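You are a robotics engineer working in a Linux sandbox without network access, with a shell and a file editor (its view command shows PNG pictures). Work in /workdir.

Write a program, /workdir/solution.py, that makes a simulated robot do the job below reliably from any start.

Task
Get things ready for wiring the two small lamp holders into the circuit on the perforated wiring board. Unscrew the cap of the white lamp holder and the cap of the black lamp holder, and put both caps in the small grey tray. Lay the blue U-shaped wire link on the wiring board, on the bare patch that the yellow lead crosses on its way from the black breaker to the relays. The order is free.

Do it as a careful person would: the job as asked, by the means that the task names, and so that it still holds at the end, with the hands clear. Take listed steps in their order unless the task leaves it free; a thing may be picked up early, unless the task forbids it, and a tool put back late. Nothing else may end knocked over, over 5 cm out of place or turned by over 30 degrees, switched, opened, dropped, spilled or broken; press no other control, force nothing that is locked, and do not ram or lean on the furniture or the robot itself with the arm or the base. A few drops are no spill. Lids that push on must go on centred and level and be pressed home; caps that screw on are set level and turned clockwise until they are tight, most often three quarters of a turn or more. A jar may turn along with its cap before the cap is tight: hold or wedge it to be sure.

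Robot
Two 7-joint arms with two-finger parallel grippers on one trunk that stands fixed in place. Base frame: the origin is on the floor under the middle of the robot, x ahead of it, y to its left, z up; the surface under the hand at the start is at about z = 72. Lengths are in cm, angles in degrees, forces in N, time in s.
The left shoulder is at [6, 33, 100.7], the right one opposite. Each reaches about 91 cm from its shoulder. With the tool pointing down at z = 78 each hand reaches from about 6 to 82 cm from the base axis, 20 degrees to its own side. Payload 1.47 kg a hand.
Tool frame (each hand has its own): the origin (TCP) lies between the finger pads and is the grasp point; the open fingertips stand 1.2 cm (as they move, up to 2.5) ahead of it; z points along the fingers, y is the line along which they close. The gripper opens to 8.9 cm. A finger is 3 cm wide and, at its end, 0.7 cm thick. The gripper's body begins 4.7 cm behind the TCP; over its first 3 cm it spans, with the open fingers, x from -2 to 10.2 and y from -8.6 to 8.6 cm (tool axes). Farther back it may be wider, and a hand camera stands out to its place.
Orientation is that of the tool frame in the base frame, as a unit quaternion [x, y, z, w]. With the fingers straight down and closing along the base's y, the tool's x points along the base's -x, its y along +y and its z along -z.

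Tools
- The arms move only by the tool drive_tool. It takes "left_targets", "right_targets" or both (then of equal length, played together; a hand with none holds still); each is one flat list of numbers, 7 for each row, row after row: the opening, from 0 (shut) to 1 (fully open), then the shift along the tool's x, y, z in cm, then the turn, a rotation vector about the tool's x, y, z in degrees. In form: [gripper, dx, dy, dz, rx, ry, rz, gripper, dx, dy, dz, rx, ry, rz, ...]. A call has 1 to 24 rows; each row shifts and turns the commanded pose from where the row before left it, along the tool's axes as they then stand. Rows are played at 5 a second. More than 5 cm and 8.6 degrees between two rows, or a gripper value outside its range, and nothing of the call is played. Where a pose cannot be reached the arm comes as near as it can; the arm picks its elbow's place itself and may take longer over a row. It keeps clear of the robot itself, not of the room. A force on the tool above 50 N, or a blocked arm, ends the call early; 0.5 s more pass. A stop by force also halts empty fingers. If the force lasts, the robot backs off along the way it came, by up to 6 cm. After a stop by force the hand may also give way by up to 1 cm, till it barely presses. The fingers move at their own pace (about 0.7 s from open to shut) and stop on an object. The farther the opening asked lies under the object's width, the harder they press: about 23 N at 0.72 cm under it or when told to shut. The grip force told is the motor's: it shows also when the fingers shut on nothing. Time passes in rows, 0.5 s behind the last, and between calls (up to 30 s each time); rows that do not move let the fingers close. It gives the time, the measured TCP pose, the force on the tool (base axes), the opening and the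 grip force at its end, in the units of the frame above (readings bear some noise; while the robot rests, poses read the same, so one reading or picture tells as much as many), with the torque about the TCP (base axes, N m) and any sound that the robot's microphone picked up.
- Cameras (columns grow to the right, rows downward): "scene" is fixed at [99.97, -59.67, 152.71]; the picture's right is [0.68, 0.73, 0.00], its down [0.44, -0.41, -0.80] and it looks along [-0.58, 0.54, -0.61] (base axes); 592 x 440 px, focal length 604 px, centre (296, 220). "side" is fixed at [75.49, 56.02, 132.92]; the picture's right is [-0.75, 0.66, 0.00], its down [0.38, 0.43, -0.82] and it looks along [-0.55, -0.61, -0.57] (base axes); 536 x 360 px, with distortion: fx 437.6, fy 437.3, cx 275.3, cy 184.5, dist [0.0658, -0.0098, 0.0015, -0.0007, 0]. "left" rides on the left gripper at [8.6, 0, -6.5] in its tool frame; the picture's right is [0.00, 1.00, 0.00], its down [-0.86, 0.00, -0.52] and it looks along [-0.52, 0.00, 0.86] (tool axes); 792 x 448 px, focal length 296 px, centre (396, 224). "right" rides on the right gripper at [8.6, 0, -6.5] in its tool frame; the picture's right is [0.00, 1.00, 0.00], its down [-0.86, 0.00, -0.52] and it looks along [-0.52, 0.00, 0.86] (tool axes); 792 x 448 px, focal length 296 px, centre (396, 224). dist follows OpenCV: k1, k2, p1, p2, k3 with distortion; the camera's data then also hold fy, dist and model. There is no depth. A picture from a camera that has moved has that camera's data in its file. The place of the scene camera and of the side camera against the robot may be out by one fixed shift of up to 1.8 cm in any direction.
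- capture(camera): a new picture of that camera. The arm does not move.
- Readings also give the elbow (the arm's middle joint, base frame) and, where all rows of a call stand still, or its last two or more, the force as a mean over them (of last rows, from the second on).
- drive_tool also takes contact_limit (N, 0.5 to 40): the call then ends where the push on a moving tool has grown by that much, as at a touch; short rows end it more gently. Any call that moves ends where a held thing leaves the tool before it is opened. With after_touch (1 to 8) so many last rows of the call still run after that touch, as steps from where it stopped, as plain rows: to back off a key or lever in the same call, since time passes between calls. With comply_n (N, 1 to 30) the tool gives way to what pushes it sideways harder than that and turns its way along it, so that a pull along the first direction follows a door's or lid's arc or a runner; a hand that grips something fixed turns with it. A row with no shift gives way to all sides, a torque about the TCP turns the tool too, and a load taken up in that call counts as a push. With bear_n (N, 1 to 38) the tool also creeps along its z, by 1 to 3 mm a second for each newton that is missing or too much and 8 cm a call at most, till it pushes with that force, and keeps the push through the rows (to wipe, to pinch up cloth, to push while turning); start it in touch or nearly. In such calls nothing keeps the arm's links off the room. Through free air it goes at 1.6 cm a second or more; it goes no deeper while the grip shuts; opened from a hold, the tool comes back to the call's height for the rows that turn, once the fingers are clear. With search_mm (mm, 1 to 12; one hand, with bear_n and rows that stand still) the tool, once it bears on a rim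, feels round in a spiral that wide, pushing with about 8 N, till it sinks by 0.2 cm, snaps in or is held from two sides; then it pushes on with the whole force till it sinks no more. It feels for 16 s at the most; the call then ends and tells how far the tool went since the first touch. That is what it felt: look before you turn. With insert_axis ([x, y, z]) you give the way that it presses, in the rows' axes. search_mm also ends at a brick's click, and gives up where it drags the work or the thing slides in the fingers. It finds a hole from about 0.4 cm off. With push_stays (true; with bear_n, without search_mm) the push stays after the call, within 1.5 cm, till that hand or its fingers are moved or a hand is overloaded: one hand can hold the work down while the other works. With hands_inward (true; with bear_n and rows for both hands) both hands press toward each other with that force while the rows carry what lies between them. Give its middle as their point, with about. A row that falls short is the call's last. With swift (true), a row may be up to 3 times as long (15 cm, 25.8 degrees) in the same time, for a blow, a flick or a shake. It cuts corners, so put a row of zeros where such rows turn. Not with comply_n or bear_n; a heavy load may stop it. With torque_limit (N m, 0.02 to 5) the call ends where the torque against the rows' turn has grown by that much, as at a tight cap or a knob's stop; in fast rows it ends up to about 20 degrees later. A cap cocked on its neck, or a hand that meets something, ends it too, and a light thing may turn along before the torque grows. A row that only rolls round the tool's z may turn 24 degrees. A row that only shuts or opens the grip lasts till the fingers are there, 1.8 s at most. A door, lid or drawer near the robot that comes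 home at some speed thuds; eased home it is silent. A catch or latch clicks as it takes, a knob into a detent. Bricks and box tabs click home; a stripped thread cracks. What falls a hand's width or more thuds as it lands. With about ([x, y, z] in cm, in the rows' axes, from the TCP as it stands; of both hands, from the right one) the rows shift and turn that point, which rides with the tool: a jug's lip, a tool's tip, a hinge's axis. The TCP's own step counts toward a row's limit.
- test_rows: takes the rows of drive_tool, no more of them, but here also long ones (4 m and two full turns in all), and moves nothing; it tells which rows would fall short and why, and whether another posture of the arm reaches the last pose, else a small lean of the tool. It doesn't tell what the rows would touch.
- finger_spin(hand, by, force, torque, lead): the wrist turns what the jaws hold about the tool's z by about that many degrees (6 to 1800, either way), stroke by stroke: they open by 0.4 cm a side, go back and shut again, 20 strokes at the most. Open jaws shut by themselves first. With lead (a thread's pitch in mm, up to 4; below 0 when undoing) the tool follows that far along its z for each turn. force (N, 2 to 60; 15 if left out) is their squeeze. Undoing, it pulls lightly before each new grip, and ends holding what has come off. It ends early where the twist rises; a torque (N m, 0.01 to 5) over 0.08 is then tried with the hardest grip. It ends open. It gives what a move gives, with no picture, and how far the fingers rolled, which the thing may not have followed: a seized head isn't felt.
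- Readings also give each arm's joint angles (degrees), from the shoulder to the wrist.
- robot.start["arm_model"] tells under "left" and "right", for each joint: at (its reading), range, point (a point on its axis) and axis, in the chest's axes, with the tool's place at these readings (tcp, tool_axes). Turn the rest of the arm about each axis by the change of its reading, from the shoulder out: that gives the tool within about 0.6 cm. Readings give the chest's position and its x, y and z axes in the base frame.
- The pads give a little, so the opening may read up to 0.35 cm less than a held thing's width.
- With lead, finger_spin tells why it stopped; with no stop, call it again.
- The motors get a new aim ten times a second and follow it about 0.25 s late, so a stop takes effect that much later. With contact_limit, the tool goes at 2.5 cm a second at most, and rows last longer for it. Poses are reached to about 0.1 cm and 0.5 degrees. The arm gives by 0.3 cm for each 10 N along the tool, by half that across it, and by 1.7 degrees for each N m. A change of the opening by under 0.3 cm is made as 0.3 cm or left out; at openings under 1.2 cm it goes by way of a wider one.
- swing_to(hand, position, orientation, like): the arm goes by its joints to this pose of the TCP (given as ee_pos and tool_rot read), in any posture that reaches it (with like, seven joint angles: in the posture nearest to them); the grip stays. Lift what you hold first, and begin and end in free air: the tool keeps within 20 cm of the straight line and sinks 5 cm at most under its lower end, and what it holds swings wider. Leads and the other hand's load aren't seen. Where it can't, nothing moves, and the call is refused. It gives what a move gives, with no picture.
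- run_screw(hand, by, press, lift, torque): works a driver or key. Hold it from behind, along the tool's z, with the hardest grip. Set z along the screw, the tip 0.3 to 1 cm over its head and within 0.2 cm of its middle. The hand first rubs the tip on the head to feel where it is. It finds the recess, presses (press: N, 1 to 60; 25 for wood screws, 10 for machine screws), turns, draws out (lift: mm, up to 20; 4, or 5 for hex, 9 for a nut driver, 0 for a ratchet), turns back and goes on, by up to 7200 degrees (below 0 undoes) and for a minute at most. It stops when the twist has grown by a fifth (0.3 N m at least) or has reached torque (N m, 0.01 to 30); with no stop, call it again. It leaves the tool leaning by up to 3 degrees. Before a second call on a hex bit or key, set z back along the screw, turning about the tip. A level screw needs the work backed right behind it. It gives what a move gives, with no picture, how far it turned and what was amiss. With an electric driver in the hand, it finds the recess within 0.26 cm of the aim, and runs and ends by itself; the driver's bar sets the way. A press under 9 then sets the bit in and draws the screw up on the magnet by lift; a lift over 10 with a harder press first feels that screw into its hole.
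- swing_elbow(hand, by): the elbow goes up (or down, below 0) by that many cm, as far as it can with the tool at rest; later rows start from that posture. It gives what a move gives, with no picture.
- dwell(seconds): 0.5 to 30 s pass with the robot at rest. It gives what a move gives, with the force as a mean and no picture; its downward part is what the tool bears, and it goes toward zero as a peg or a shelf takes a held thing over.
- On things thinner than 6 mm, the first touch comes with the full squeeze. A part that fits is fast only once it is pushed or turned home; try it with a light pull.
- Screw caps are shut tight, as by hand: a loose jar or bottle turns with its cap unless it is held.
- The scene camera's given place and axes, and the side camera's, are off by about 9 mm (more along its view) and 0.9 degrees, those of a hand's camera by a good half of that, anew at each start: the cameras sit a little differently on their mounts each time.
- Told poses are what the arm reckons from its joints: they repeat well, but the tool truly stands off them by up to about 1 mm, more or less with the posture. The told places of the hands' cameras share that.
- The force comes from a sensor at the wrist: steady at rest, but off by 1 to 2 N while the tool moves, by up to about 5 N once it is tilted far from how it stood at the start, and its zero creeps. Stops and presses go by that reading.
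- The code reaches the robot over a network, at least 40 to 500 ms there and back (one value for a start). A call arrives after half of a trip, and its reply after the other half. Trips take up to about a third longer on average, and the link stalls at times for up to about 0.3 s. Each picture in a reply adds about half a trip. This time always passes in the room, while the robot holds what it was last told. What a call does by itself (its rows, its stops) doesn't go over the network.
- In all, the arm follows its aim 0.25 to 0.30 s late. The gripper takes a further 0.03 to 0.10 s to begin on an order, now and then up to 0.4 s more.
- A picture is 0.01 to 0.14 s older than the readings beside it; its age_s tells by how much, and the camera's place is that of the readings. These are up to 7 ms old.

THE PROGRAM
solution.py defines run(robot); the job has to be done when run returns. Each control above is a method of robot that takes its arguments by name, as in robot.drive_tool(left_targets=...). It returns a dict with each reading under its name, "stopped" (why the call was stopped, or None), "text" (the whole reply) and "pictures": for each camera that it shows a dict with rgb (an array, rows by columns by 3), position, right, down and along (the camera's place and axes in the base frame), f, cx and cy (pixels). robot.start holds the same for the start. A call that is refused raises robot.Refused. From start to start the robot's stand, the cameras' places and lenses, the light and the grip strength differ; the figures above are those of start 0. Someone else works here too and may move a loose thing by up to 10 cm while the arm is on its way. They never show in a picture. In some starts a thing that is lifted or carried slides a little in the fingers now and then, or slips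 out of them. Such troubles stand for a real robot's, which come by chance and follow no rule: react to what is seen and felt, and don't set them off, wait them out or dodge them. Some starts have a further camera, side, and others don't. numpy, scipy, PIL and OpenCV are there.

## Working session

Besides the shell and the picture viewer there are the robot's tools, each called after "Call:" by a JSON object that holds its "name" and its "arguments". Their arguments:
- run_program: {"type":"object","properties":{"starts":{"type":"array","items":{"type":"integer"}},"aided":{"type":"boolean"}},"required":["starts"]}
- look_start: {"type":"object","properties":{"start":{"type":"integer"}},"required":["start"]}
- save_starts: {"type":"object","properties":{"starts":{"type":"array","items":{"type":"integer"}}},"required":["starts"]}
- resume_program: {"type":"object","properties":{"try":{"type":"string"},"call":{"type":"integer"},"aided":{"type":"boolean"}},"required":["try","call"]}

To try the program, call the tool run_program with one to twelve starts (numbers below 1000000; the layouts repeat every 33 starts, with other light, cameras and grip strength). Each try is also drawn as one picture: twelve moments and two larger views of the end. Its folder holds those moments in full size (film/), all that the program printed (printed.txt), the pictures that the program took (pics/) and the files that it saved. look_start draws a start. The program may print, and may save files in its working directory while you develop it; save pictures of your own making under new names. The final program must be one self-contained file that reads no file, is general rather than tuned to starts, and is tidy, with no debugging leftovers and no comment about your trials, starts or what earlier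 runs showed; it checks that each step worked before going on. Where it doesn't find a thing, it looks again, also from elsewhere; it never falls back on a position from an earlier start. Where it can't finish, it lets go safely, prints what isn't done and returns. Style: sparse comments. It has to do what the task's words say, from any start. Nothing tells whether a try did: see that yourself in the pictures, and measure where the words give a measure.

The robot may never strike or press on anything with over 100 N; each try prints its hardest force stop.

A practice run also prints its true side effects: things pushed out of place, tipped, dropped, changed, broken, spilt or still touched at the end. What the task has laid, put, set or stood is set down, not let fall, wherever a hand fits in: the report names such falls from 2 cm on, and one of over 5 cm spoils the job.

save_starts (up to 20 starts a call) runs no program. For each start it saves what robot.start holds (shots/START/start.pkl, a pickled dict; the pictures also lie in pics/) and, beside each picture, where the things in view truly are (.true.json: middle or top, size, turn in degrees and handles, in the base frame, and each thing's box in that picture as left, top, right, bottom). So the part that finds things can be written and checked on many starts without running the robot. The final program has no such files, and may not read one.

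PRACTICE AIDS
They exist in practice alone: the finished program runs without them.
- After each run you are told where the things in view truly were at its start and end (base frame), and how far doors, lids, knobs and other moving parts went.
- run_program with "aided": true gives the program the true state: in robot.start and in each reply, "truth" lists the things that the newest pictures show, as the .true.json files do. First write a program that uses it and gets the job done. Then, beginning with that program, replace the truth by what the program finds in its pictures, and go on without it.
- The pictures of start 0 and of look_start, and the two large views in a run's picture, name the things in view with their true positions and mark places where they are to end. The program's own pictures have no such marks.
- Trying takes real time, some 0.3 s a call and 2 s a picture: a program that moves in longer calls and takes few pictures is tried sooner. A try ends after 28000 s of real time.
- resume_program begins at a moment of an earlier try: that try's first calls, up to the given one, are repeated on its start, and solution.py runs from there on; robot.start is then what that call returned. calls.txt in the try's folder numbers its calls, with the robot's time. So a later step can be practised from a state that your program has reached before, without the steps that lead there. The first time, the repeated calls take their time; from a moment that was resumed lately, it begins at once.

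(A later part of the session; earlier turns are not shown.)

Call:
{"name": "run_program", "arguments": {"starts": [2,3,4,5], "aided": true}}

```text
start 2: the program ran to its end; ended at 1351 s after 748 calls; force stops 0; side effects: none; picture: runs/019_start2/film.png
truly, at the start (base frame, cm): blue wire link middle [32.3, 3.0, 72.1], turned 0.0 degrees; free corner of the practice board top [46.5, -20.0, 73.6], turned -90.0 degrees; white lamp holder middle [40.0, 25.0, 73.7], turned -90.0 degrees; black lamp holder middle [45.0, 0.0, 73.7], turned -90.0 degrees; first relay dial cover middle [49.3, -25.3, 81.4], turned to -0.0 degrees (shut 0.0, open 110.0); first relay current dial middle [49.5, -25.4, 81.1], turned to 0.0 degrees (shut 0.0, open 126.0); first relay test button middle [49.5, -26.7, 81.4], slid to -0.0 (shut 0.0, open 0.2); first relay reset button middle [48.9, -27.9, 81.2], slid to -0.0 (shut 0.0, open 0.2); feed lead relay end middle [47.0, -25.0, 79.6], turned -3.0 degrees; second relay dial cover middle [49.1, -30.0, 81.4], turned to -0.0 degrees (shut 0.0, open 110.0); second relay current dial middle [49.2, -30.1, 81.1], turned to 63.0 degrees (shut 0.0, open 126.0); second relay test button middle [49.3, -31.4, 81.4], slid to -0.0 (shut 0.0, open 0.2); second relay reset button middle [48.6, -32.6, 81.2], slid to -0.0 (shut 0.0, open 0.2); yellow feed lead middle [42.0, -18.7, 77.0]; breaker lever middle [38.1, -19.4, 76.9], turned to -22.0 degrees (shut -22.0, open 22.0); white holder cap middle [40.0, 25.0, 76.8], turned -90.0 degrees
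truly, at the end (base frame, cm): blue wire link middle [49.0, -18.9, 73.7], turned 83.0 degrees; free corner of the practice board top [46.5, -20.0, 73.6], turned -90.0 degrees; white lamp holder middle [39.9, 25.2, 73.7], turned -88.0 degrees; black lamp holder middle [44.9, 0.3, 73.7], turned -84.0 degrees; second relay dial cover middle [49.1, -30.0, 81.4], turned to -0.0 degrees (shut 0.0, open 110.0); green rocker switch middle [38.1, -28.7, 75.4], turned to -8.0 degrees (shut -8.0, open 8.0); first relay dial cover middle [49.3, -25.3, 81.4], turned to -0.0 degrees (shut 0.0, open 110.0); red switch lead middle [39.3, -25.9, 74.2]; red switch lead end middle [37.4, -23.4, 74.5], turned 91.0 degrees; breaker lever middle [38.1, -19.4, 76.9], turned to -22.0 degrees (shut -22.0, open 22.0); wiring practice board middle [44.0, -27.0, 76.6], turned -90.0 degrees; white charging cable middle [50.1, 34.9, 74.9]; yellow feed lead middle [42.0, -18.7, 77.0]; white charger middle [54.0, 46.9, 77.1], turned -77.0 degrees; feed lead breaker end middle [37.2, -16.0, 74.5], turned -89.0 degrees; black lamp cord middle [34.6, 60.1, 73.8]
truly, parts that move: first relay dial cover turns from 0 (shut) to 110 (open) degrees: -0 at the start, -0 to -0 on the way, -0 at the end; first relay current dial turns from 0 (shut) to 126 (open) degrees: 0 at the start, 0 to 0 on the way, 0 at the end; first relay test button slides from 0 (shut) to 2 (open) mm: -0 at the start, -0 to -0 on the way, -0 at the end; first relay reset button slides from 0 (shut) to 2 (open) mm: -0 at the start, -0 to -0 on the way, -0 at the end; second relay dial cover turns from 0 (shut) to 110 (open) degrees: -0 at the start, -0 to -0 on the way, -0 at the end; second relay current dial turns from 0 (shut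) to 126 (open) degrees: 63 at the start, 63 to 63 on the way, 63 at the end; second relay test button slides from 0 (shut) to 2 (open) mm: -0 at the start, -0 to -0 on the way, -0 at the end; second relay reset button slides from 0 (shut) to 2 (open) mm: -0 at the start, -0 to -0 on the way, -0 at the end
PLAN {'black': [2.8, 12], 'white': [2, 14]}
MOVED call 37 blue wire link [48.6, -9.9, 75.1]->[49.0, -18.9, 73.7] yaw 88.0->83.0 tilt 0 L [29.97, 37.95, 103.03] R [48.73, -19.66, 77.61]
Setback: stopped in row 5 (right hand): the held thing left the tool; the commanded pose is now the measured one
MOVED call 133 black holder cap [43.7, 2.5, 78.2]->[36.8, 4.6, 73.3] yaw 123.0->-165.0 tilt 0 L [43.51, 2.54, 79.69] R [29.96, -37.98, 103.01]
Setback: harness drop
MOVED call 298 white holder cap [39.6, 23.2, 77.8]->[36.7, 21.1, 73.3] yaw -170.0->94.0 tilt 122 L [39.57, 23.08, 79.7] R [30.07, -38.04, 103.08]
Setback: harness drop
MOVED call 370 white holder cap [34.0, -2.6, 74.1]->[34.2, -5.1, 73.3] yaw -48.0->59.0 tilt 122 L [34.07, -1.01, 74.69] R [29.98, -37.99, 102.92]
MOVED call 411 white holder cap [33.8, -6.5, 74.1]->[33.9, -8.9, 73.3] yaw -46.0->55.0 tilt 122 L [33.96, -5.0, 74.87] R [30.03, -37.94, 103.04]
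MOVED call 452 white holder cap [33.0, -8.5, 74.1]->[32.6, -10.9, 73.3] yaw -70.0->56.0 tilt 122 L [33.04, -7.0, 74.72] R [29.99, -37.99, 102.99]
MOVED call 489 white holder cap [32.6, -10.9, 73.3]->[31.7, -8.9, 74.0] yaw 56.0->-11.0 tilt 82 L [32.64, -10.64, 78.37] R [29.99, -38.01, 103.01]
MOVED call 490 white holder cap [31.7, -8.9, 74.0]->[28.9, -11.8, 73.3] yaw -11.0->-54.0 tilt 122 L [32.76, -10.22, 78.33] R [29.99, -38.0, 103.01]
Setback: stopped in row 1 (left hand): the held thing left the tool; the commanded pose is now the measured one
MOVED call 533 white holder cap [32.9, -8.3, 74.1]->[32.9, -10.6, 73.3] yaw 130.0->-125.0 tilt 122 L [33.01, -7.0, 74.9] R [30.01, -38.06, 102.99]
MOVED call 574 white holder cap [33.1, -8.4, 74.1]->[33.1, -10.7, 73.3] yaw 125.0->-117.0 tilt 122 L [32.98, -7.05, 74.7] R [29.98, -37.99, 103.02]
MOVED call 611 white holder cap [33.2, -10.7, 73.3]->[32.3, -5.4, 73.3] yaw -118.0->118.0 tilt 0 L [33.17, -10.37, 78.39] R [30.08, -38.05, 103.01]
Setback: stopped in row 4 (left hand): the held thing left the tool; the commanded pose is now the measured one
MOVED call 652 white holder cap [37.8, 7.6, 78.2]->[37.8, 8.6, 74.8] yaw 117.0->117.0 tilt 42 L [37.86, 7.58, 79.86] R [30.02, -37.96, 102.98]
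Setback: harness drop
MOVED call 703 white holder cap [34.0, -1.0, 74.0]->[33.6, -0.5, 73.3] yaw -39.0->-42.0 tilt 0 L [34.02, -1.02, 74.57] R [30.04, -37.92, 103.02]
Done.

start 3: the program ran to its end; ended at 649 s after 416 calls; force stops 0; side effects: none; picture: runs/019_start3/film.png
truly, at the start (base frame, cm): blue wire link middle [32.3, 8.0, 72.1], turned 0.0 degrees; free corner of the practice board top [46.5, -15.0, 73.6], turned -90.0 degrees; white lamp holder middle [40.0, 30.0, 73.7], turned -90.0 degrees; black lamp holder middle [45.0, 5.0, 73.7], turned -90.0 degrees; white holder cap middle [40.0, 30.0, 76.8], turned -90.0 degrees; first relay dial cover middle [49.3, -20.3, 81.4], turned to -0.0 degrees (shut 0.0, open 110.0); first relay current dial middle [49.5, -20.4, 81.1], turned to 0.0 degrees (shut 0.0, open 126.0); first relay test button middle [49.5, -21.7, 81.4], slid to -0.0 (shut 0.0, open 0.2); feed lead relay end middle [47.0, -20.0, 79.6], turned -3.0 degrees; breaker lever middle [38.1, -14.4, 76.9], turned to -22.0 degrees (shut -22.0, open 22.0); first relay reset button middle [48.9, -22.9, 81.2], slid to -0.0 (shut 0.0, open 0.2); yellow feed lead middle [42.0, -13.7, 77.0]; narrow black wire link middle [38.0, 20.2, 72.5], turned 33.0 degrees; narrow yellow wire link middle [43.1, 20.0, 72.5], turned 56.0 degrees; grey link tray middle [38.0, 18.0, 73.1], turned 0.0 degrees; second relay dial cover middle [49.1, -25.0, 81.4], turned to -0.0 degrees (shut 0.0, open 110.0)
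truly, at the end (base frame, cm): blue wire link middle [48.5, -13.9, 73.7], turned 90.0 degrees; free corner of the practice board top [46.5, -15.0, 73.6], turned -90.0 degrees; white lamp holder middle [40.1, 30.0, 73.7], turned -88.0 degrees; black lamp holder middle [44.9, 5.1, 73.7], turned -87.0 degrees; second relay reset button middle [48.6, -27.6, 81.2], slid to -0.0 (shut 0.0, open 0.2); second relay test button middle [49.3, -26.4, 81.4], slid to -0.0 (shut 0.0, open 0.2); second relay dial cover middle [49.1, -25.0, 81.4], turned to -0.0 degrees (shut 0.0, open 110.0); second relay current dial middle [49.2, -25.1, 81.1], turned to 63.0 degrees (shut 0.0, open 126.0); green rocker switch middle [38.1, -23.7, 75.4], turned to -8.0 degrees (shut -8.0, open 8.0); first relay reset button middle [48.9, -22.9, 81.2], slid to -0.0 (shut 0.0, open 0.2); first relay test button middle [49.5, -21.7, 81.4], slid to -0.0 (shut 0.0, open 0.2); first relay dial cover middle [49.3, -20.3, 81.4], turned to -0.0 degrees (shut 0.0, open 110.0); first relay current dial middle [49.5, -20.4, 81.1], turned to 0.0 degrees (shut 0.0, open 126.0); white charging cable middle [50.1, 39.9, 74.9]; red switch lead middle [39.3, -20.9, 74.2]; red switch lead end middle [37.4, -18.4, 74.5], turned 91.0 degrees
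truly, parts that move: first relay dial cover turns from 0 (shut) to 110 (open) degrees: -0 at the start, -0 to -0 on the way, -0 at the end; first relay current dial turns from 0 (shut) to 126 (open) degrees: 0 at the start, 0 to 0 on the way, 0 at the end; first relay test button slides from 0 (shut) to 2 (open) mm: -0 at the start, -0 to -0 on the way, -0 at the end; breaker lever turns from -22 (shut) to 22 (open) degrees: -22 at the start, -22 to -22 on the way, -22 at the end; first relay reset button slides from 0 (shut) to 2 (open) mm: -0 at the start, -0 to -0 on the way, -0 at the end; second relay dial cover turns from 0 (shut) to 110 (open) degrees: -0 at the start, -0 to -0 on the way, -0 at the end; second relay reset button slides from 0 (shut) to 2 (open) mm: -0 at the start, -0 to -0 on the way, -0 at the end; second relay test button slides from 0 (shut) to 2 (open) mm: -0 at the start, -0 to -0 on the way, -0 at the end
PLAN {'black': [3.9, 8], 'white': [3.9, 17]}
MOVED call 31 blue wire link [32.3, 7.9, 75.0]->[45.2, 0.6, 72.1] yaw 0.0->60.0 tilt 0 L [30.05, 37.91, 103.03] R [44.09, -1.75, 77.56]
Setback: stopped in row 10 (right hand): the held thing left the tool; the commanded pose is now the measured one
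MOVED call 150 black holder cap [43.1, 8.3, 78.3]->[41.6, 9.3, 73.3] yaw 57.0->51.0 tilt 0 L [43.06, 8.42, 79.65] R [29.94, -37.92, 103.0]
Setback: harness drop
MOVED call 189 black holder cap [40.6, 17.2, 76.2]->[40.8, 17.8, 73.7] yaw 137.0->151.0 tilt 0 L [40.71, 17.17, 78.41] R [29.95, -37.96, 103.0]
Setback: harness drop
MOVED call 332 white holder cap [39.5, 26.1, 78.2]->[41.4, 26.1, 73.3] yaw -174.0->106.0 tilt 0 L [39.56, 26.17, 79.62] R [30.01, -38.02, 103.05]
Setback: harness drop
Done.

start 4: the program ran to its end; ended at 2062 s after 1087 calls; force stops 0; side effects: holder white/cap tipped; picture: runs/019_start4/film.png
truly, at the start (base frame, cm): blue wire link middle [32.3, -2.0, 72.1], turned 0.0 degrees; free corner of the practice board top [46.5, -25.0, 73.6], turned -90.0 degrees; white lamp holder middle [40.0, 20.0, 73.7], turned -90.0 degrees; black lamp holder middle [45.0, -5.0, 73.7], turned -90.0 degrees; first relay dial cover middle [49.3, -30.3, 81.4], turned to -0.0 degrees (shut 0.0, open 110.0); first relay current dial middle [49.5, -30.3, 81.1], turned to 0.0 degrees (shut 0.0, open 126.0); first relay test button middle [49.5, -31.7, 81.4], slid to -0.0 (shut 0.0, open 0.2); first relay reset button middle [48.9, -32.9, 81.2], slid to -0.0 (shut 0.0, open 0.2); feed lead relay end middle [47.0, -30.0, 79.6], turned -3.0 degrees; second relay dial cover middle [49.1, -35.0, 81.4], turned to -0.0 degrees (shut 0.0, open 110.0); second relay current dial middle [49.2, -35.1, 81.1], turned to 63.0 degrees (shut 0.0, open 126.0); second relay test button middle [49.3, -36.4, 81.4], slid to -0.0 (shut 0.0, open 0.2); yellow feed lead middle [42.0, -23.6, 77.0]; second relay reset button middle [48.7, -37.6, 81.2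], slid to -0.0 (shut 0.0, open 0.2); first relay first lower screw middle [45.9, -29.9, 76.2], turned to 0.0 degrees (shut 0.0, open 540.0); breaker lever middle [38.1, -24.4, 76.9], turned to -22.0 degrees (shut -22.0, open 22.0)
truly, at the end (base frame, cm): blue wire link middle [48.7, -24.0, 73.7], turned 86.0 degrees; free corner of the practice board top [46.5, -25.0, 73.6], turned -90.0 degrees; white lamp holder middle [40.1, 20.0, 73.7], turned -89.0 degrees; black lamp holder middle [45.0, -5.0, 73.7], turned -85.0 degrees; green rocker switch middle [38.1, -33.7, 75.4], turned to -8.0 degrees (shut -8.0, open 8.0); breaker lever middle [38.1, -24.4, 76.9], turned to -22.0 degrees (shut -22.0, open 22.0); breaker front load screw middle [37.4, -27.6, 75.1], turned to 0.0 degrees (shut 0.0, open 540.0); red switch lead end middle [37.4, -28.4, 74.5], turned 91.0 degrees; breaker rear load screw middle [39.0, -27.6, 75.1], turned to 0.0 degrees (shut 0.0, open 540.0); red switch lead middle [39.3, -30.9, 74.2]; yellow feed lead middle [42.0, -23.6, 77.0]; wiring practice board middle [44.0, -32.0, 76.6], turned -90.0 degrees; black lamp cord middle [34.6, 55.1, 73.8]; feed lead breaker end middle [37.2, -21.0, 74.5], turned -89.0 degrees; white charging cable middle [50.1, 29.9, 74.9]; white charger middle [54.0, 41.9, 77.1], turned -77.0 degrees
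truly, parts that move: first relay dial cover turns from 0 (shut) to 110 (open) degrees: -0 at the start, -0 to -0 on the way, -0 at the end; first relay current dial turns from 0 (shut) to 126 (open) degrees: 0 at the start, 0 to 0 on the way, 0 at the end; first relay test button slides from 0 (shut) to 2 (open) mm: -0 at the start, -0 to -0 on the way, -0 at the end; first relay reset button slides from 0 (shut) to 2 (open) mm: -0 at the start, -0 to -0 on the way, -0 at the end; second relay dial cover turns from 0 (shut) to 110 (open) degrees: -0 at the start, -0 to -0 on the way, -0 at the end; second relay current dial turns from 0 (shut) to 126 (open) degrees: 63 at the start, 63 to 63 on the way, 63 at the end; second relay test button slides from 0 (shut) to 2 (open) mm: -0 at the start, -0 to -0 on the way, -0 at the end; second relay reset button slides from 0 (shut) to 2 (open) mm: -0 at the start, -0 to -0 on the way, -0 at the end
ilt 122 L [35.08, -10.01, 74.87] R [30.05, -38.01, 102.95]
MOVED call 448 white holder cap [33.9, -12.4, 74.1]->[34.1, -14.8, 73.3] yaw 164.0->-160.0 tilt 122 L [33.96, -10.97, 74.82] R [29.98, -37.97, 102.99]
MOVED call 489 white holder cap [34.1, -12.4, 74.1]->[34.0, -15.0, 73.3] yaw 167.0->-155.0 tilt 122 L [34.05, -11.01, 74.96] R [30.1, -37.96, 102.92]
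MOVED call 530 white holder cap [33.9, -12.6, 74.1]->[34.0, -14.8, 73.3] yaw 163.0->-162.0 tilt 122 L [33.96, -11.04, 74.79] R [29.98, -37.96, 102.99]
MOVED call 571 white holder cap [34.1, -12.6, 74.1]->[33.9, -15.1, 73.3] yaw 167.0->-156.0 tilt 122 L [34.04, -11.04, 74.75] R [30.12, -37.9, 102.99]
MOVED call 612 white holder cap [33.9, -12.5, 74.1]->[34.7, -15.0, 73.3] yaw 162.0->-145.0 tilt 122 L [34.0, -11.0, 74.82] R [30.01, -37.97, 102.92]
MOVED call 653 white holder cap [34.0, -12.5, 74.1]->[33.9, -14.8, 73.3] yaw 124.0->-119.0 tilt 122 L [34.0, -10.96, 74.84] R [30.06, -38.0, 102.95]
MOVED call 714 white holder cap [33.9, -12.6, 74.1]->[34.2, -15.1, 73.3] yaw 137.0->-122.0 tilt 122 L [33.97, -11.0, 74.8] R [30.01, -38.01, 103.03]
MOVED call 755 white holder cap [34.1, -12.3, 74.1]->[34.1, -14.8, 73.3] yaw 121.0->-118.0 tilt 122 L [34.05, -10.96, 74.89] R [29.93, -37.94, 102.93]
MOVED call 796 white holder cap [33.9, -12.5, 74.1]->[33.9, -15.0, 73.3] yaw 133.0->-128.0 tilt 122 L [33.96, -11.0, 74.85] R [30.03, -37.99, 103.02]
MOVED call 837 white holder cap [34.0, -12.6, 74.1]->[34.0, -14.9, 73.3] yaw 125.0->-120.0 tilt 122 L [34.02, -10.99, 74.81] R [30.04, -38.02, 103.02]
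MOVED call 878 white holder cap [33.9, -12.6, 74.1]->[34.0, -14.8, 73.3] yaw 135.0->-124.0 tilt 122 L [34.0, -11.08, 74.79] R [30.02, -38.02, 102.97]
MOVED call 919 white holder cap [34.1, -12.5, 74.1]->[34.0, -15.0, 73.3] yaw 125.0->-119.0 tilt 122 L [34.06, -11.06, 74.86] R [29.99, -37.97, 102.91]
MOVED call 960 white holder cap [34.0, -12.5, 74.1]->[34.2, -14.8, 73.3] yaw 135.0->-121.0 tilt 122 L [34.0, -11.02, 74.85] R [30.01, -37.91, 103.02]
MOVED call 1001 white holder cap [33.9, -12.4, 74.1]->[34.0, -15.0, 73.3] yaw 137.0->-124.0 tilt 122 L [33.97, -10.97, 74.81] R [29.9, -37.95, 102.93]
MOVED call 1042 white holder cap [34.0, -12.6, 74.1]->[34.1, -14.9, 73.3] yaw 123.0->-116.0 tilt 122 L [33.98, -11.06, 74.93] R [30.0, -38.03, 103.0]
MOVED call 1083 white holder cap [34.0, -12.6, 74.1]->[33.9, -14.9, 73.3] yaw 128.0->-124.0 tilt 122 L [34.06, -11.02, 74.75] R [30.04, -37.95, 102.91]
Not done: the white cap in the tray

start 5: the program ran to its end; ended at 1834 s after 1101 calls; force stops 0; side effects: holder white/cap tipped; holder white was pushed out of place; red link was pushed out of place; picture: runs/019_start5/film.png
truly, at the start (base frame, cm): blue wire link middle [32.3, 3.0, 72.1], turned 0.0 degrees; free corner of the practice board top [46.5, -20.0, 73.6], turned -90.0 degrees; white lamp holder middle [40.0, 25.0, 73.7], turned -90.0 degrees; black lamp holder middle [45.0, 0.0, 73.7], turned -90.0 degrees; first relay dial cover middle [49.3, -25.3, 81.4], turned to -0.0 degrees (shut 0.0, open 110.0); first relay current dial middle [49.5, -25.4, 81.1], turned to 0.0 degrees (shut 0.0, open 126.0); first relay test button middle [49.5, -26.7, 81.4], slid to -0.0 (shut 0.0, open 0.2); first relay reset button middle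 [48.9, -27.9, 81.2], slid to -0.0 (shut 0.0, open 0.2); feed lead relay end middle [47.0, -25.0, 79.6], turned -3.0 degrees; second relay dial cover middle [49.1, -30.0, 81.4], turned to -0.0 degrees (shut 0.0, open 110.0); second relay current dial middle [49.2, -30.1, 81.1], turned to 63.0 degrees (shut 0.0, open 126.0); second relay test button middle [49.3, -31.4, 81.4], slid to -0.0 (shut 0.0, open 0.2); yellow feed lead middle [42.0, -18.7, 77.0]; second relay reset button middle [48.6, -32.6, 81.2], slid to -0.0 (shut 0.0, open 0.2); breaker lever middle [38.1, -19.4, 76.9], turned to -22.0 degrees (shut -22.0, open 22.0); white holder cap middle [40.0, 25.0, 76.8], turned -90.0 degrees
truly, at the end (base frame, cm): blue wire link middle [48.7, -19.4, 73.7], turned 85.0 degrees; free corner of the practice board top [46.5, -20.0, 73.6], turned -90.0 degrees; white lamp holder middle [31.8, 16.7, 74.1], turned -73.0 degrees; black lamp holder middle [45.2, 0.2, 73.7], turned -78.0 degrees; second relay reset button middle [48.6, -32.6, 81.2], slid to -0.0 (shut 0.0, open 0.2); second relay test button middle [49.3, -31.4, 81.4], slid to -0.0 (shut 0.0, open 0.2); second relay dial cover middle [49.1, -30.0, 81.4], turned to -0.0 degrees (shut 0.0, open 110.0); second relay current dial middle [49.2, -30.1, 81.1], turned to 63.0 degrees (shut 0.0, open 126.0); green rocker switch middle [38.1, -28.7, 75.4], turned to -8.0 degrees (shut -8.0, open 8.0); first relay reset button middle [48.9, -27.9, 81.2], slid to -0.0 (shut 0.0, open 0.2); first relay test button middle [49.5, -26.7, 81.4], slid to -0.0 (shut 0.0, open 0.2); first relay dial cover middle [49.3, -25.3, 81.4], turned to -0.0 degrees (shut 0.0, open 110.0); red switch lead middle [39.3, -25.9, 74.2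]; red switch lead end middle [37.4, -23.4, 74.5], turned 91.0 degrees; breaker lever middle [38.1, -19.4, 76.9], turned to -22.0 degrees (shut -22.0, open 22.0); wiring practice board middle [44.0, -27.0, 76.6], turned -90.0 degrees
truly, parts that move: first relay dial cover turns from 0 (shut) to 110 (open) degrees: -0 at the start, -0 to -0 on the way, -0 at the end; first relay current dial turns from 0 (shut) to 126 (open) degrees: 0 at the start, 0 to 0 on the way, 0 at the end; first relay test button slides from 0 (shut) to 2 (open) mm: -0 at the start, -0 to -0 on the way, -0 at the end; first relay reset button slides from 0 (shut) to 2 (open) mm: -0 at the start, -0 to -0 on the way, -0 at the end; second relay dial cover turns from 0 (shut) to 110 (open) degrees: -0 at the start, -0 to -0 on the way, -0 at the end; second relay current dial turns from 0 (shut) to 126 (open) degrees: 63 at the start, 63 to 63 on the way, 63 at the end; second relay test button slides from 0 (shut) to 2 (open) mm: -0 at the start, -0 to -0 on the way, -0 at the end; second relay reset button slides from 0 (shut) to 2 (open) mm: -0 at the start, -0 to -0 on the way, -0 at the end
der cap [35.1, -3.6, 74.1]->[35.1, -6.2, 73.3] yaw -57.0->63.0 tilt 122 L [35.04, -2.01, 74.81] R [30.06, -37.99, 103.05]
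MOVED call 462 white holder cap [34.9, -7.4, 74.1]->[34.9, -9.8, 73.3] yaw -49.0->56.0 tilt 122 L [35.01, -5.98, 74.84] R [30.01, -37.95, 102.99]
MOVED call 503 white holder cap [33.0, -8.5, 74.1]->[32.8, -11.0, 73.3] yaw -58.0->59.0 tilt 122 L [32.97, -7.09, 74.8] R [30.01, -38.0, 102.94]
MOVED call 544 white holder cap [33.0, -8.4, 74.1]->[33.2, -10.9, 73.3] yaw -61.0->66.0 tilt 122 L [32.94, -6.99, 74.94] R [30.0, -37.96, 103.01]
MOVED call 585 white holder cap [33.0, -8.4, 74.1]->[33.0, -10.7, 73.3] yaw -49.0->58.0 tilt 122 L [33.01, -7.05, 74.86] R [29.99, -38.02, 102.97]
MOVED call 626 white holder cap [33.1, -8.3, 74.1]->[33.0, -10.9, 73.3] yaw -59.0->62.0 tilt 122 L [33.01, -6.96, 74.89] R [29.99, -38.03, 103.03]
MOVED call 667 white holder cap [32.9, -8.4, 74.1]->[33.0, -10.8, 73.3] yaw -47.0->54.0 tilt 122 L [32.97, -7.0, 74.82] R [30.05, -38.02, 103.01]
MOVED call 728 white holder cap [33.0, -8.4, 74.1]->[32.9, -10.7, 73.3] yaw -55.0->61.0 tilt 122 L [32.98, -6.96, 74.82] R [30.04, -38.03, 103.0]
MOVED call 769 white holder cap [33.0, -8.4, 74.1]->[33.3, -10.9, 73.3] yaw -40.0->59.0 tilt 122 L [33.01, -6.98, 74.89] R [30.0, -37.98, 102.97]
MOVED call 810 white holder cap [33.2, -8.5, 74.1]->[33.3, -10.9, 73.3] yaw -62.0->67.0 tilt 122 L [33.06, -7.0, 74.84] R [30.05, -37.99, 102.97]
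MOVED call 851 white holder cap [32.9, -8.4, 74.1]->[33.0, -10.7, 73.3] yaw -49.0->58.0 tilt 122 L [32.97, -6.97, 74.85] R [30.04, -38.02, 102.96]
MOVED call 892 white holder cap [33.0, -8.3, 74.1]->[33.0, -10.8, 73.3] yaw -66.0->60.0 tilt 122 L [33.02, -6.95, 74.83] R [29.96, -38.01, 103.06]
MOVED call 933 white holder cap [32.9, -8.4, 74.1]->[33.2, -10.9, 73.3] yaw -43.0->58.0 tilt 122 L [32.97, -6.99, 74.76] R [30.02, -37.97, 102.97]
MOVED call 974 white holder cap [33.1, -8.5, 74.1]->[33.1, -11.0, 73.3] yaw -58.0->64.0 tilt 122 L [33.04, -7.02, 74.88] R [29.98, -38.0, 103.01]
MOVED call 1015 white holder cap [32.9, -8.5, 74.1]->[33.0, -10.7, 73.3] yaw -47.0->57.0 tilt 122 L [33.0, -6.96, 74.82] R [30.0, -37.96, 103.01]
MOVED call 1056 white holder cap [33.0, -8.4, 74.1]->[32.7, -11.0, 73.3] yaw -63.0->57.0 tilt 122 L [32.97, -7.06, 74.83] R [30.03, -38.0, 103.01]
MOVED call 1097 white holder cap [33.1, -8.5, 74.1]->[33.0, -10.8, 73.3] yaw -57.0->62.0 tilt 122 L [33.06, -7.04, 74.77] R [30.0, -37.99, 102.98]
Not done: the white cap in the tray
```

```bash
cd /workdir && for s in 2 3 4 5; do echo "-- $s"; grep -h -E "^LOOSE|^DROPPED" runs/019_start$s/log.txt | sed "s/{'name.*'centre'://; s/'size.*'yaw'/yaw/; s/, 'foot.*//" | cut -c1-120 | awk -v s=$s '{n++; if (n<=(s==2?24:s==5?16:12)) print}'; done
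```

```text
-- 2
DROPPED 134 black at [43.51  2.54 79.69] ->  [36.8, 4.6, 73.3], yaw: -165.0, 'tilt': 0
LOOSE 153 black spot [44.8  0.1] s 0.94 pose [36.8  4.6  0. ] tilt 0 | true [36.8, 4.6, 73.3] t0
LOOSE 163 black spot [36.8  4.6] s 0.95 pose [36.7  4.6  0. ] tilt 0 | true [36.8, 4.6, 73.3] t0
DROPPED 299 white at [39.57 23.08 79.7 ] ->  [36.7, 21.1, 73.3], yaw: 94.0, 'tilt': 122
LOOSE 318 white spot [40. 25.] s 0.84 pose [ 36.6  21.1 300. ] tilt 122 | true [36.7, 21.1, 73.3] t122
LOOSE 328 white spot [36.6 21.1] s 0.91 pose [ 36.6  21.1 300. ] tilt 122 | true [36.7, 21.1, 73.3] t122
LOOSE 358 white spot [34. -1.] s 0.89 pose [ 34.4  -1.5 280. ] tilt 122 | true [34.3, -1.5, 73.3] t122
LOOSE 389 white spot [34.1 -1. ] s 0.67 pose [ 34.5  -5.3 280. ] tilt 90 | true [34.2, -5.1, 73.3] t122
LOOSE 399 white spot [34.5 -5.3] s 0.80 pose [ 34.5  -5.1 280. ] tilt 122 | true [34.2, -5.1, 73.3] t122
LOOSE 430 white spot [34. -5.] s 0.68 pose [ 33.9  -9.1 260. ] tilt 122 | true [33.9, -8.9, 73.3] t122
LOOSE 440 white spot [33.9 -9.1] s 0.81 pose [ 33.9  -9.  260. ] tilt 122 | true [33.9, -8.9, 73.3] t122
LOOSE 471 white spot [33. -7.] s 0.74 pose [ 32.7 -10.9 260. ] tilt 122 | true [32.6, -10.9, 73.3] t122
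LOOSE 481 white spot [ 32.7 -10.9] s 0.84 pose [ 32.6 -11.  260. ] tilt 122 | true [32.6, -10.9, 73.3] t122
LOOSE 510 white spot [ 32.8 -10.2] s 0.82 pose [ 29.1 -11.8 340. ] tilt 122 | true [28.9, -11.8, 73.3] t122
LOOSE 520 white spot [ 29.1 -11.8] s 0.83 pose [ 29.1 -11.9 340. ] tilt 122 | true [28.9, -11.8, 73.3] t122
LOOSE 552 white spot [33. -7.] s 0.73 pose [ 32.9 -10.7 260. ] tilt 122 | true [32.9, -10.6, 73.3] t122
LOOSE 562 white spot [ 32.9 -10.7] s 0.84 pose [ 32.9 -10.7 260. ] tilt 122 | true [32.9, -10.6, 73.3] t122
LOOSE 593 white spot [33. -7.] s 0.76 pose [ 33.3 -10.8 280. ] tilt 122 | true [33.1, -10.7, 73.3] t122
LOOSE 603 white spot [ 33.3 -10.8] s 0.90 pose [ 33.3 -10.6 280. ] tilt 122 | true [33.1, -10.7, 73.3] t122
LOOSE 632 white spot [ 33.2 -10.4] s 0.96 pose [32.4 -5.3  0. ] tilt 0 | true [32.3, -5.4, 73.3] t0
LOOSE 642 white spot [32.4 -5.3] s 0.97 pose [32.3 -5.3  0. ] tilt 0 | true [32.3, -5.4, 73.3] t0
DROPPED 653 white at [37.86  7.58 79.86] ->  [37.8, 8.7, 74.8], yaw: 113.0, 'tilt': 37
LOOSE 692 white spot [37.9  7.6] s 0.64 pose [38.1  8.9 60. ] tilt 122 | true [37.9, 8.8, 74.8] t35
LOOSE 722 white spot [34. -1.] s 0.96 pose [33.7 -0.4  0. ] tilt 0 | true [33.6, -0.5, 73.3] t0
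-- 3
DROPPED 151 black at [43.06  8.42 79.65] ->  [41.6, 9.3, 73.3], yaw: 51.0, 'tilt': 0
LOOSE 170 black spot [44.9  5. ] s 0.94 pose [41.8  9.3  0. ] tilt 0 | true [41.6, 9.3, 73.3] t0
LOOSE 180 black spot [41.8  9.3] s 0.95 pose [41.8  9.3  0. ] tilt 0 | true [41.6, 9.3, 73.3] t0
DROPPED 190 black at [40.71 17.17 78.41] ->  [40.8, 17.8, 73.7], yaw: 151.0, 'tilt': 0
LOOSE 208 black spot [40.7 17.2] s 0.96 pose [40.9 17.8  0. ] tilt 0 | true [40.8, 17.8, 73.7] t0
DROPPED 333 white at [39.56 26.17 79.62] ->  [41.4, 26.1, 73.3], yaw: 106.0, 'tilt': 0
LOOSE 352 white spot [40.2 30. ] s 0.89 pose [41.6 26.1  0. ] tilt 0 | true [41.4, 26.1, 73.3] t0
LOOSE 362 white spot [41.6 26.1] s 0.87 pose [41.6 26.1  0. ] tilt 0 | true [41.4, 26.1, 73.3] t0
-- 4
DROPPED 143 black at [42.31  1.37 79.65] ->  [38.1, -7.2, 73.3], yaw: -93.0, 'tilt': 0
LOOSE 163 black spot [42.3  1.4] s 0.96 pose [38.1 -7.1  0. ] tilt 0 | true [38.1, -7.2, 73.3] t0
LOOSE 174 black spot [38.1 -7.1] s 0.98 pose [38.1 -7.2  0. ] tilt 0 | true [38.1, -7.2, 73.3] t0
DROPPED 295 white at [39.54 14.02 79.91] ->  [42.8, 17.9, 73.3], yaw: 77.0, 'tilt': 122
LOOSE 314 white spot [39.5 14. ] s 0.89 pose [ 42.8  17.8 140. ] tilt 122 | true [42.8, 17.9, 73.3] t122
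LOOSE 324 white spot [42.8 17.8] s 0.86 pose [ 42.9  17.9 140. ] tilt 122 | true [42.8, 17.9, 73.3] t122
LOOSE 354 white spot [35. -6.] s 0.90 pose [ 35.1  -6.5 280. ] tilt 122 | true [35.0, -6.5, 73.3] t122
LOOSE 385 white spot [35. -7.] s 0.81 pose [ 34.8 -10.9 260. ] tilt 122 | true [34.9, -10.8, 73.3] t122
LOOSE 395 white spot [ 34.8 -10.9] s 0.83 pose [ 34.9 -10.9 260. ] tilt 122 | true [34.9, -10.8, 73.3] t122
LOOSE 426 white spot [ 35. -10.] s 0.80 pose [ 35.  -13.9 280. ] tilt 122 | true [34.9, -13.8, 73.3] t122
LOOSE 436 white spot [ 35.  -13.9] s 0.83 pose [ 34.9 -13.8 280. ] tilt 122 | true [34.9, -13.8, 73.3] t122
LOOSE 467 white spot [ 34. -11.] s 0.82 pose [ 33.9 -14.9 260. ] tilt 122 | true [34.1, -14.8, 73.3] t122
-- 5
DROPPED 139 black at [41.43 10.27 79.63] ->  [39.7, 11.6, 73.9], yaw: 135.0, 'tilt': 6
LOOSE 158 black spot [41.4 10.3] s 0.96 pose [39.7 11.6  0. ] tilt 0 | true [39.7, 11.6, 73.9] t6
LOOSE 168 black spot [39.7 11.6] s 0.97 pose [39.7 11.6  0. ] tilt 0 | true [39.7, 11.6, 73.9] t6
DROPPED 309 white at [40.07 17.16 79.85] ->  [39.5, 13.6, 73.7], yaw: -84.0, 'tilt': 122
LOOSE 328 white spot [40.1 17.2] s 0.57 pose [ 40.1  26.6 100. ] tilt 122 | true [39.5, 13.6, 73.7] t122
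LOOSE 338 white spot [40.1 26.6] s 0.64 pose [40.5 25.   0. ] tilt 0 | true [39.5, 13.6, 73.7] t122
LOOSE 369 white spot [39. 14.] s 0.65 pose [ 40.9  12.7 100. ] tilt 122 | true [40.8, 12.6, 73.7] t122
LOOSE 379 white spot [40.9 12.7] s 0.61 pose [ 40.9  12.6 100. ] tilt 122 | true [40.8, 12.6, 73.7] t122
LOOSE 409 white spot [35.1 -1. ] s 0.90 pose [ 35.1  -2.  260. ] tilt 122 | true [35.2, -2.0, 73.3] t122
LOOSE 440 white spot [35.1 -2. ] s 0.70 pose [ 35.   -6.2 280. ] tilt 90 | true [35.1, -6.2, 73.3] t122
LOOSE 450 white spot [35.  -6.2] s 0.85 pose [ 35.1  -6.2 280. ] tilt 122 | true [35.1, -6.2, 73.3] t122
LOOSE 481 white spot [35. -6.] s 0.66 pose [ 34.8 -10.1 260. ] tilt 122 | true [34.9, -9.8, 73.3] t122
LOOSE 491 white spot [ 34.8 -10.1] s 0.88 pose [ 34.8  -9.9 260. ] tilt 122 | true [34.9, -9.8, 73.3] t122
LOOSE 522 white spot [33. -7.] s 0.75 pose [ 32.9 -11.1 280. ] tilt 122 | true [32.8, -11.0, 73.3] t122
LOOSE 532 white spot [ 32.9 -11.1] s 0.90 pose [ 32.8 -11.  260. ] tilt 122 | true [32.8, -11.0, 73.3] t122
LOOSE 563 white spot [33. -7.] s 0.76 pose [ 33.3 -11.1 280. ] tilt 122 | true [33.2, -10.9, 73.3] t122
```

```bash
cd /workdir && python3 - <<'E'
import re,glob
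for d in sorted(glob.glob('runs/019_start*')):
    L=[l for l in open(d+'/log.txt') if l.startswith('   ')];out=[]
    pw=9
    for l in L:
        w=float(l.split(' w ')[1].split()[0]);z=float(l.split(']')[0].split(',')[-1])
        if z<76 and pw>4.4 and w<4.2: out.append((int(l.split()[0]),w))
        pw=w
    print(d,out[:14])
E
grep -E "^ +(33[9]|34[0-6]) " runs/019_start5/log.txt | cut -c1-150
```

```text
runs/019_start2 [(169, 3.36), (334, 3.44), (365, 3.52), (406, 3.6), (447, 3.52), (488, 3.56), (528, 3.52), (569, 3.56), (610, 3.56), (649, 3.48), (698, 3.48), (729, 3.44)]
runs/019_start3 [(186, 3.35), (214, 3.45), (369, 3.52)]
runs/019_start4 [(181, 3.52), (330, 3.56), (361, 3.52), (402, 3.56), (443, 3.52), (484, 3.56), (525, 3.56), (566, 3.56), (607, 3.56), (648, 3.56), (709, 3.52), (750, 3.6), (791, 3.56), (832, 3.52)]
runs/019_start5 [(174, 3.47), (344, 3.61), (385, 3.16), (416, 3.61), (457, 3.56), (498, 3.56), (539, 3.61), (580, 3.47), (621, 3.61), (662, 3.56), (723, 3.56), (764, 3.53), (805, 3.56), (846, 3.47)]
   339 right [30.09, -37.98, 103.09] hd 0 w 8.88 F [0.2, -0.3, 0.1] Tz 0.01 j7 -18.7
   340 left [40.12, 26.6, 87.98] hd 99 w 6.44 F [-0.3, 0.2, 0.0] Tz 0.0 j7 114.2
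   341 left [40.53, 24.85, 87.99] hd 60 w 6.47 F [-0.1, 0.4, 0.6] Tz 0.0 j7 78.3
   342 left [40.54, 24.97, 79.98] hd 60 w 6.47 F [-0.2, 0.1, -0.1] Tz 0.0 j7 74.4 wh [40.2, 25.0, 73.7] y-86.0 t0
   343 left [40.52, 24.97, 74.94] hd 60 w 6.47 F [0.0, 0.0, 0.2] Tz 0.01 j7 68.5 wh [40.2, 25.0, 73.7] y-86.0 t0
   344 left [40.51, 24.97, 74.95] hd 60 w 3.61 F [-0.1, -0.1, 0.1] Tz 0.0 j7 68.5 wh [40.5, 24.9, 73.7] y-84.0 t0
   345 left [40.53, 25.0, 80.14] hd 60 w 3.61 F [-0.3, 0.0, -0.2] Tz -0.01 j7 74.9 wh [40.5, 24.9, 78.9] y-84.0 t0
   346 left [40.68, 13.02, 80.17] hd 0 w 3.61 F [-0.2, -0.1, 0.0] Tz 0.01 j7 28.8 wh [40.6, 13.0, 79.0] y-144.0 t0 wc [39.5, 13.6, 73.7] y-84.0 t122
```

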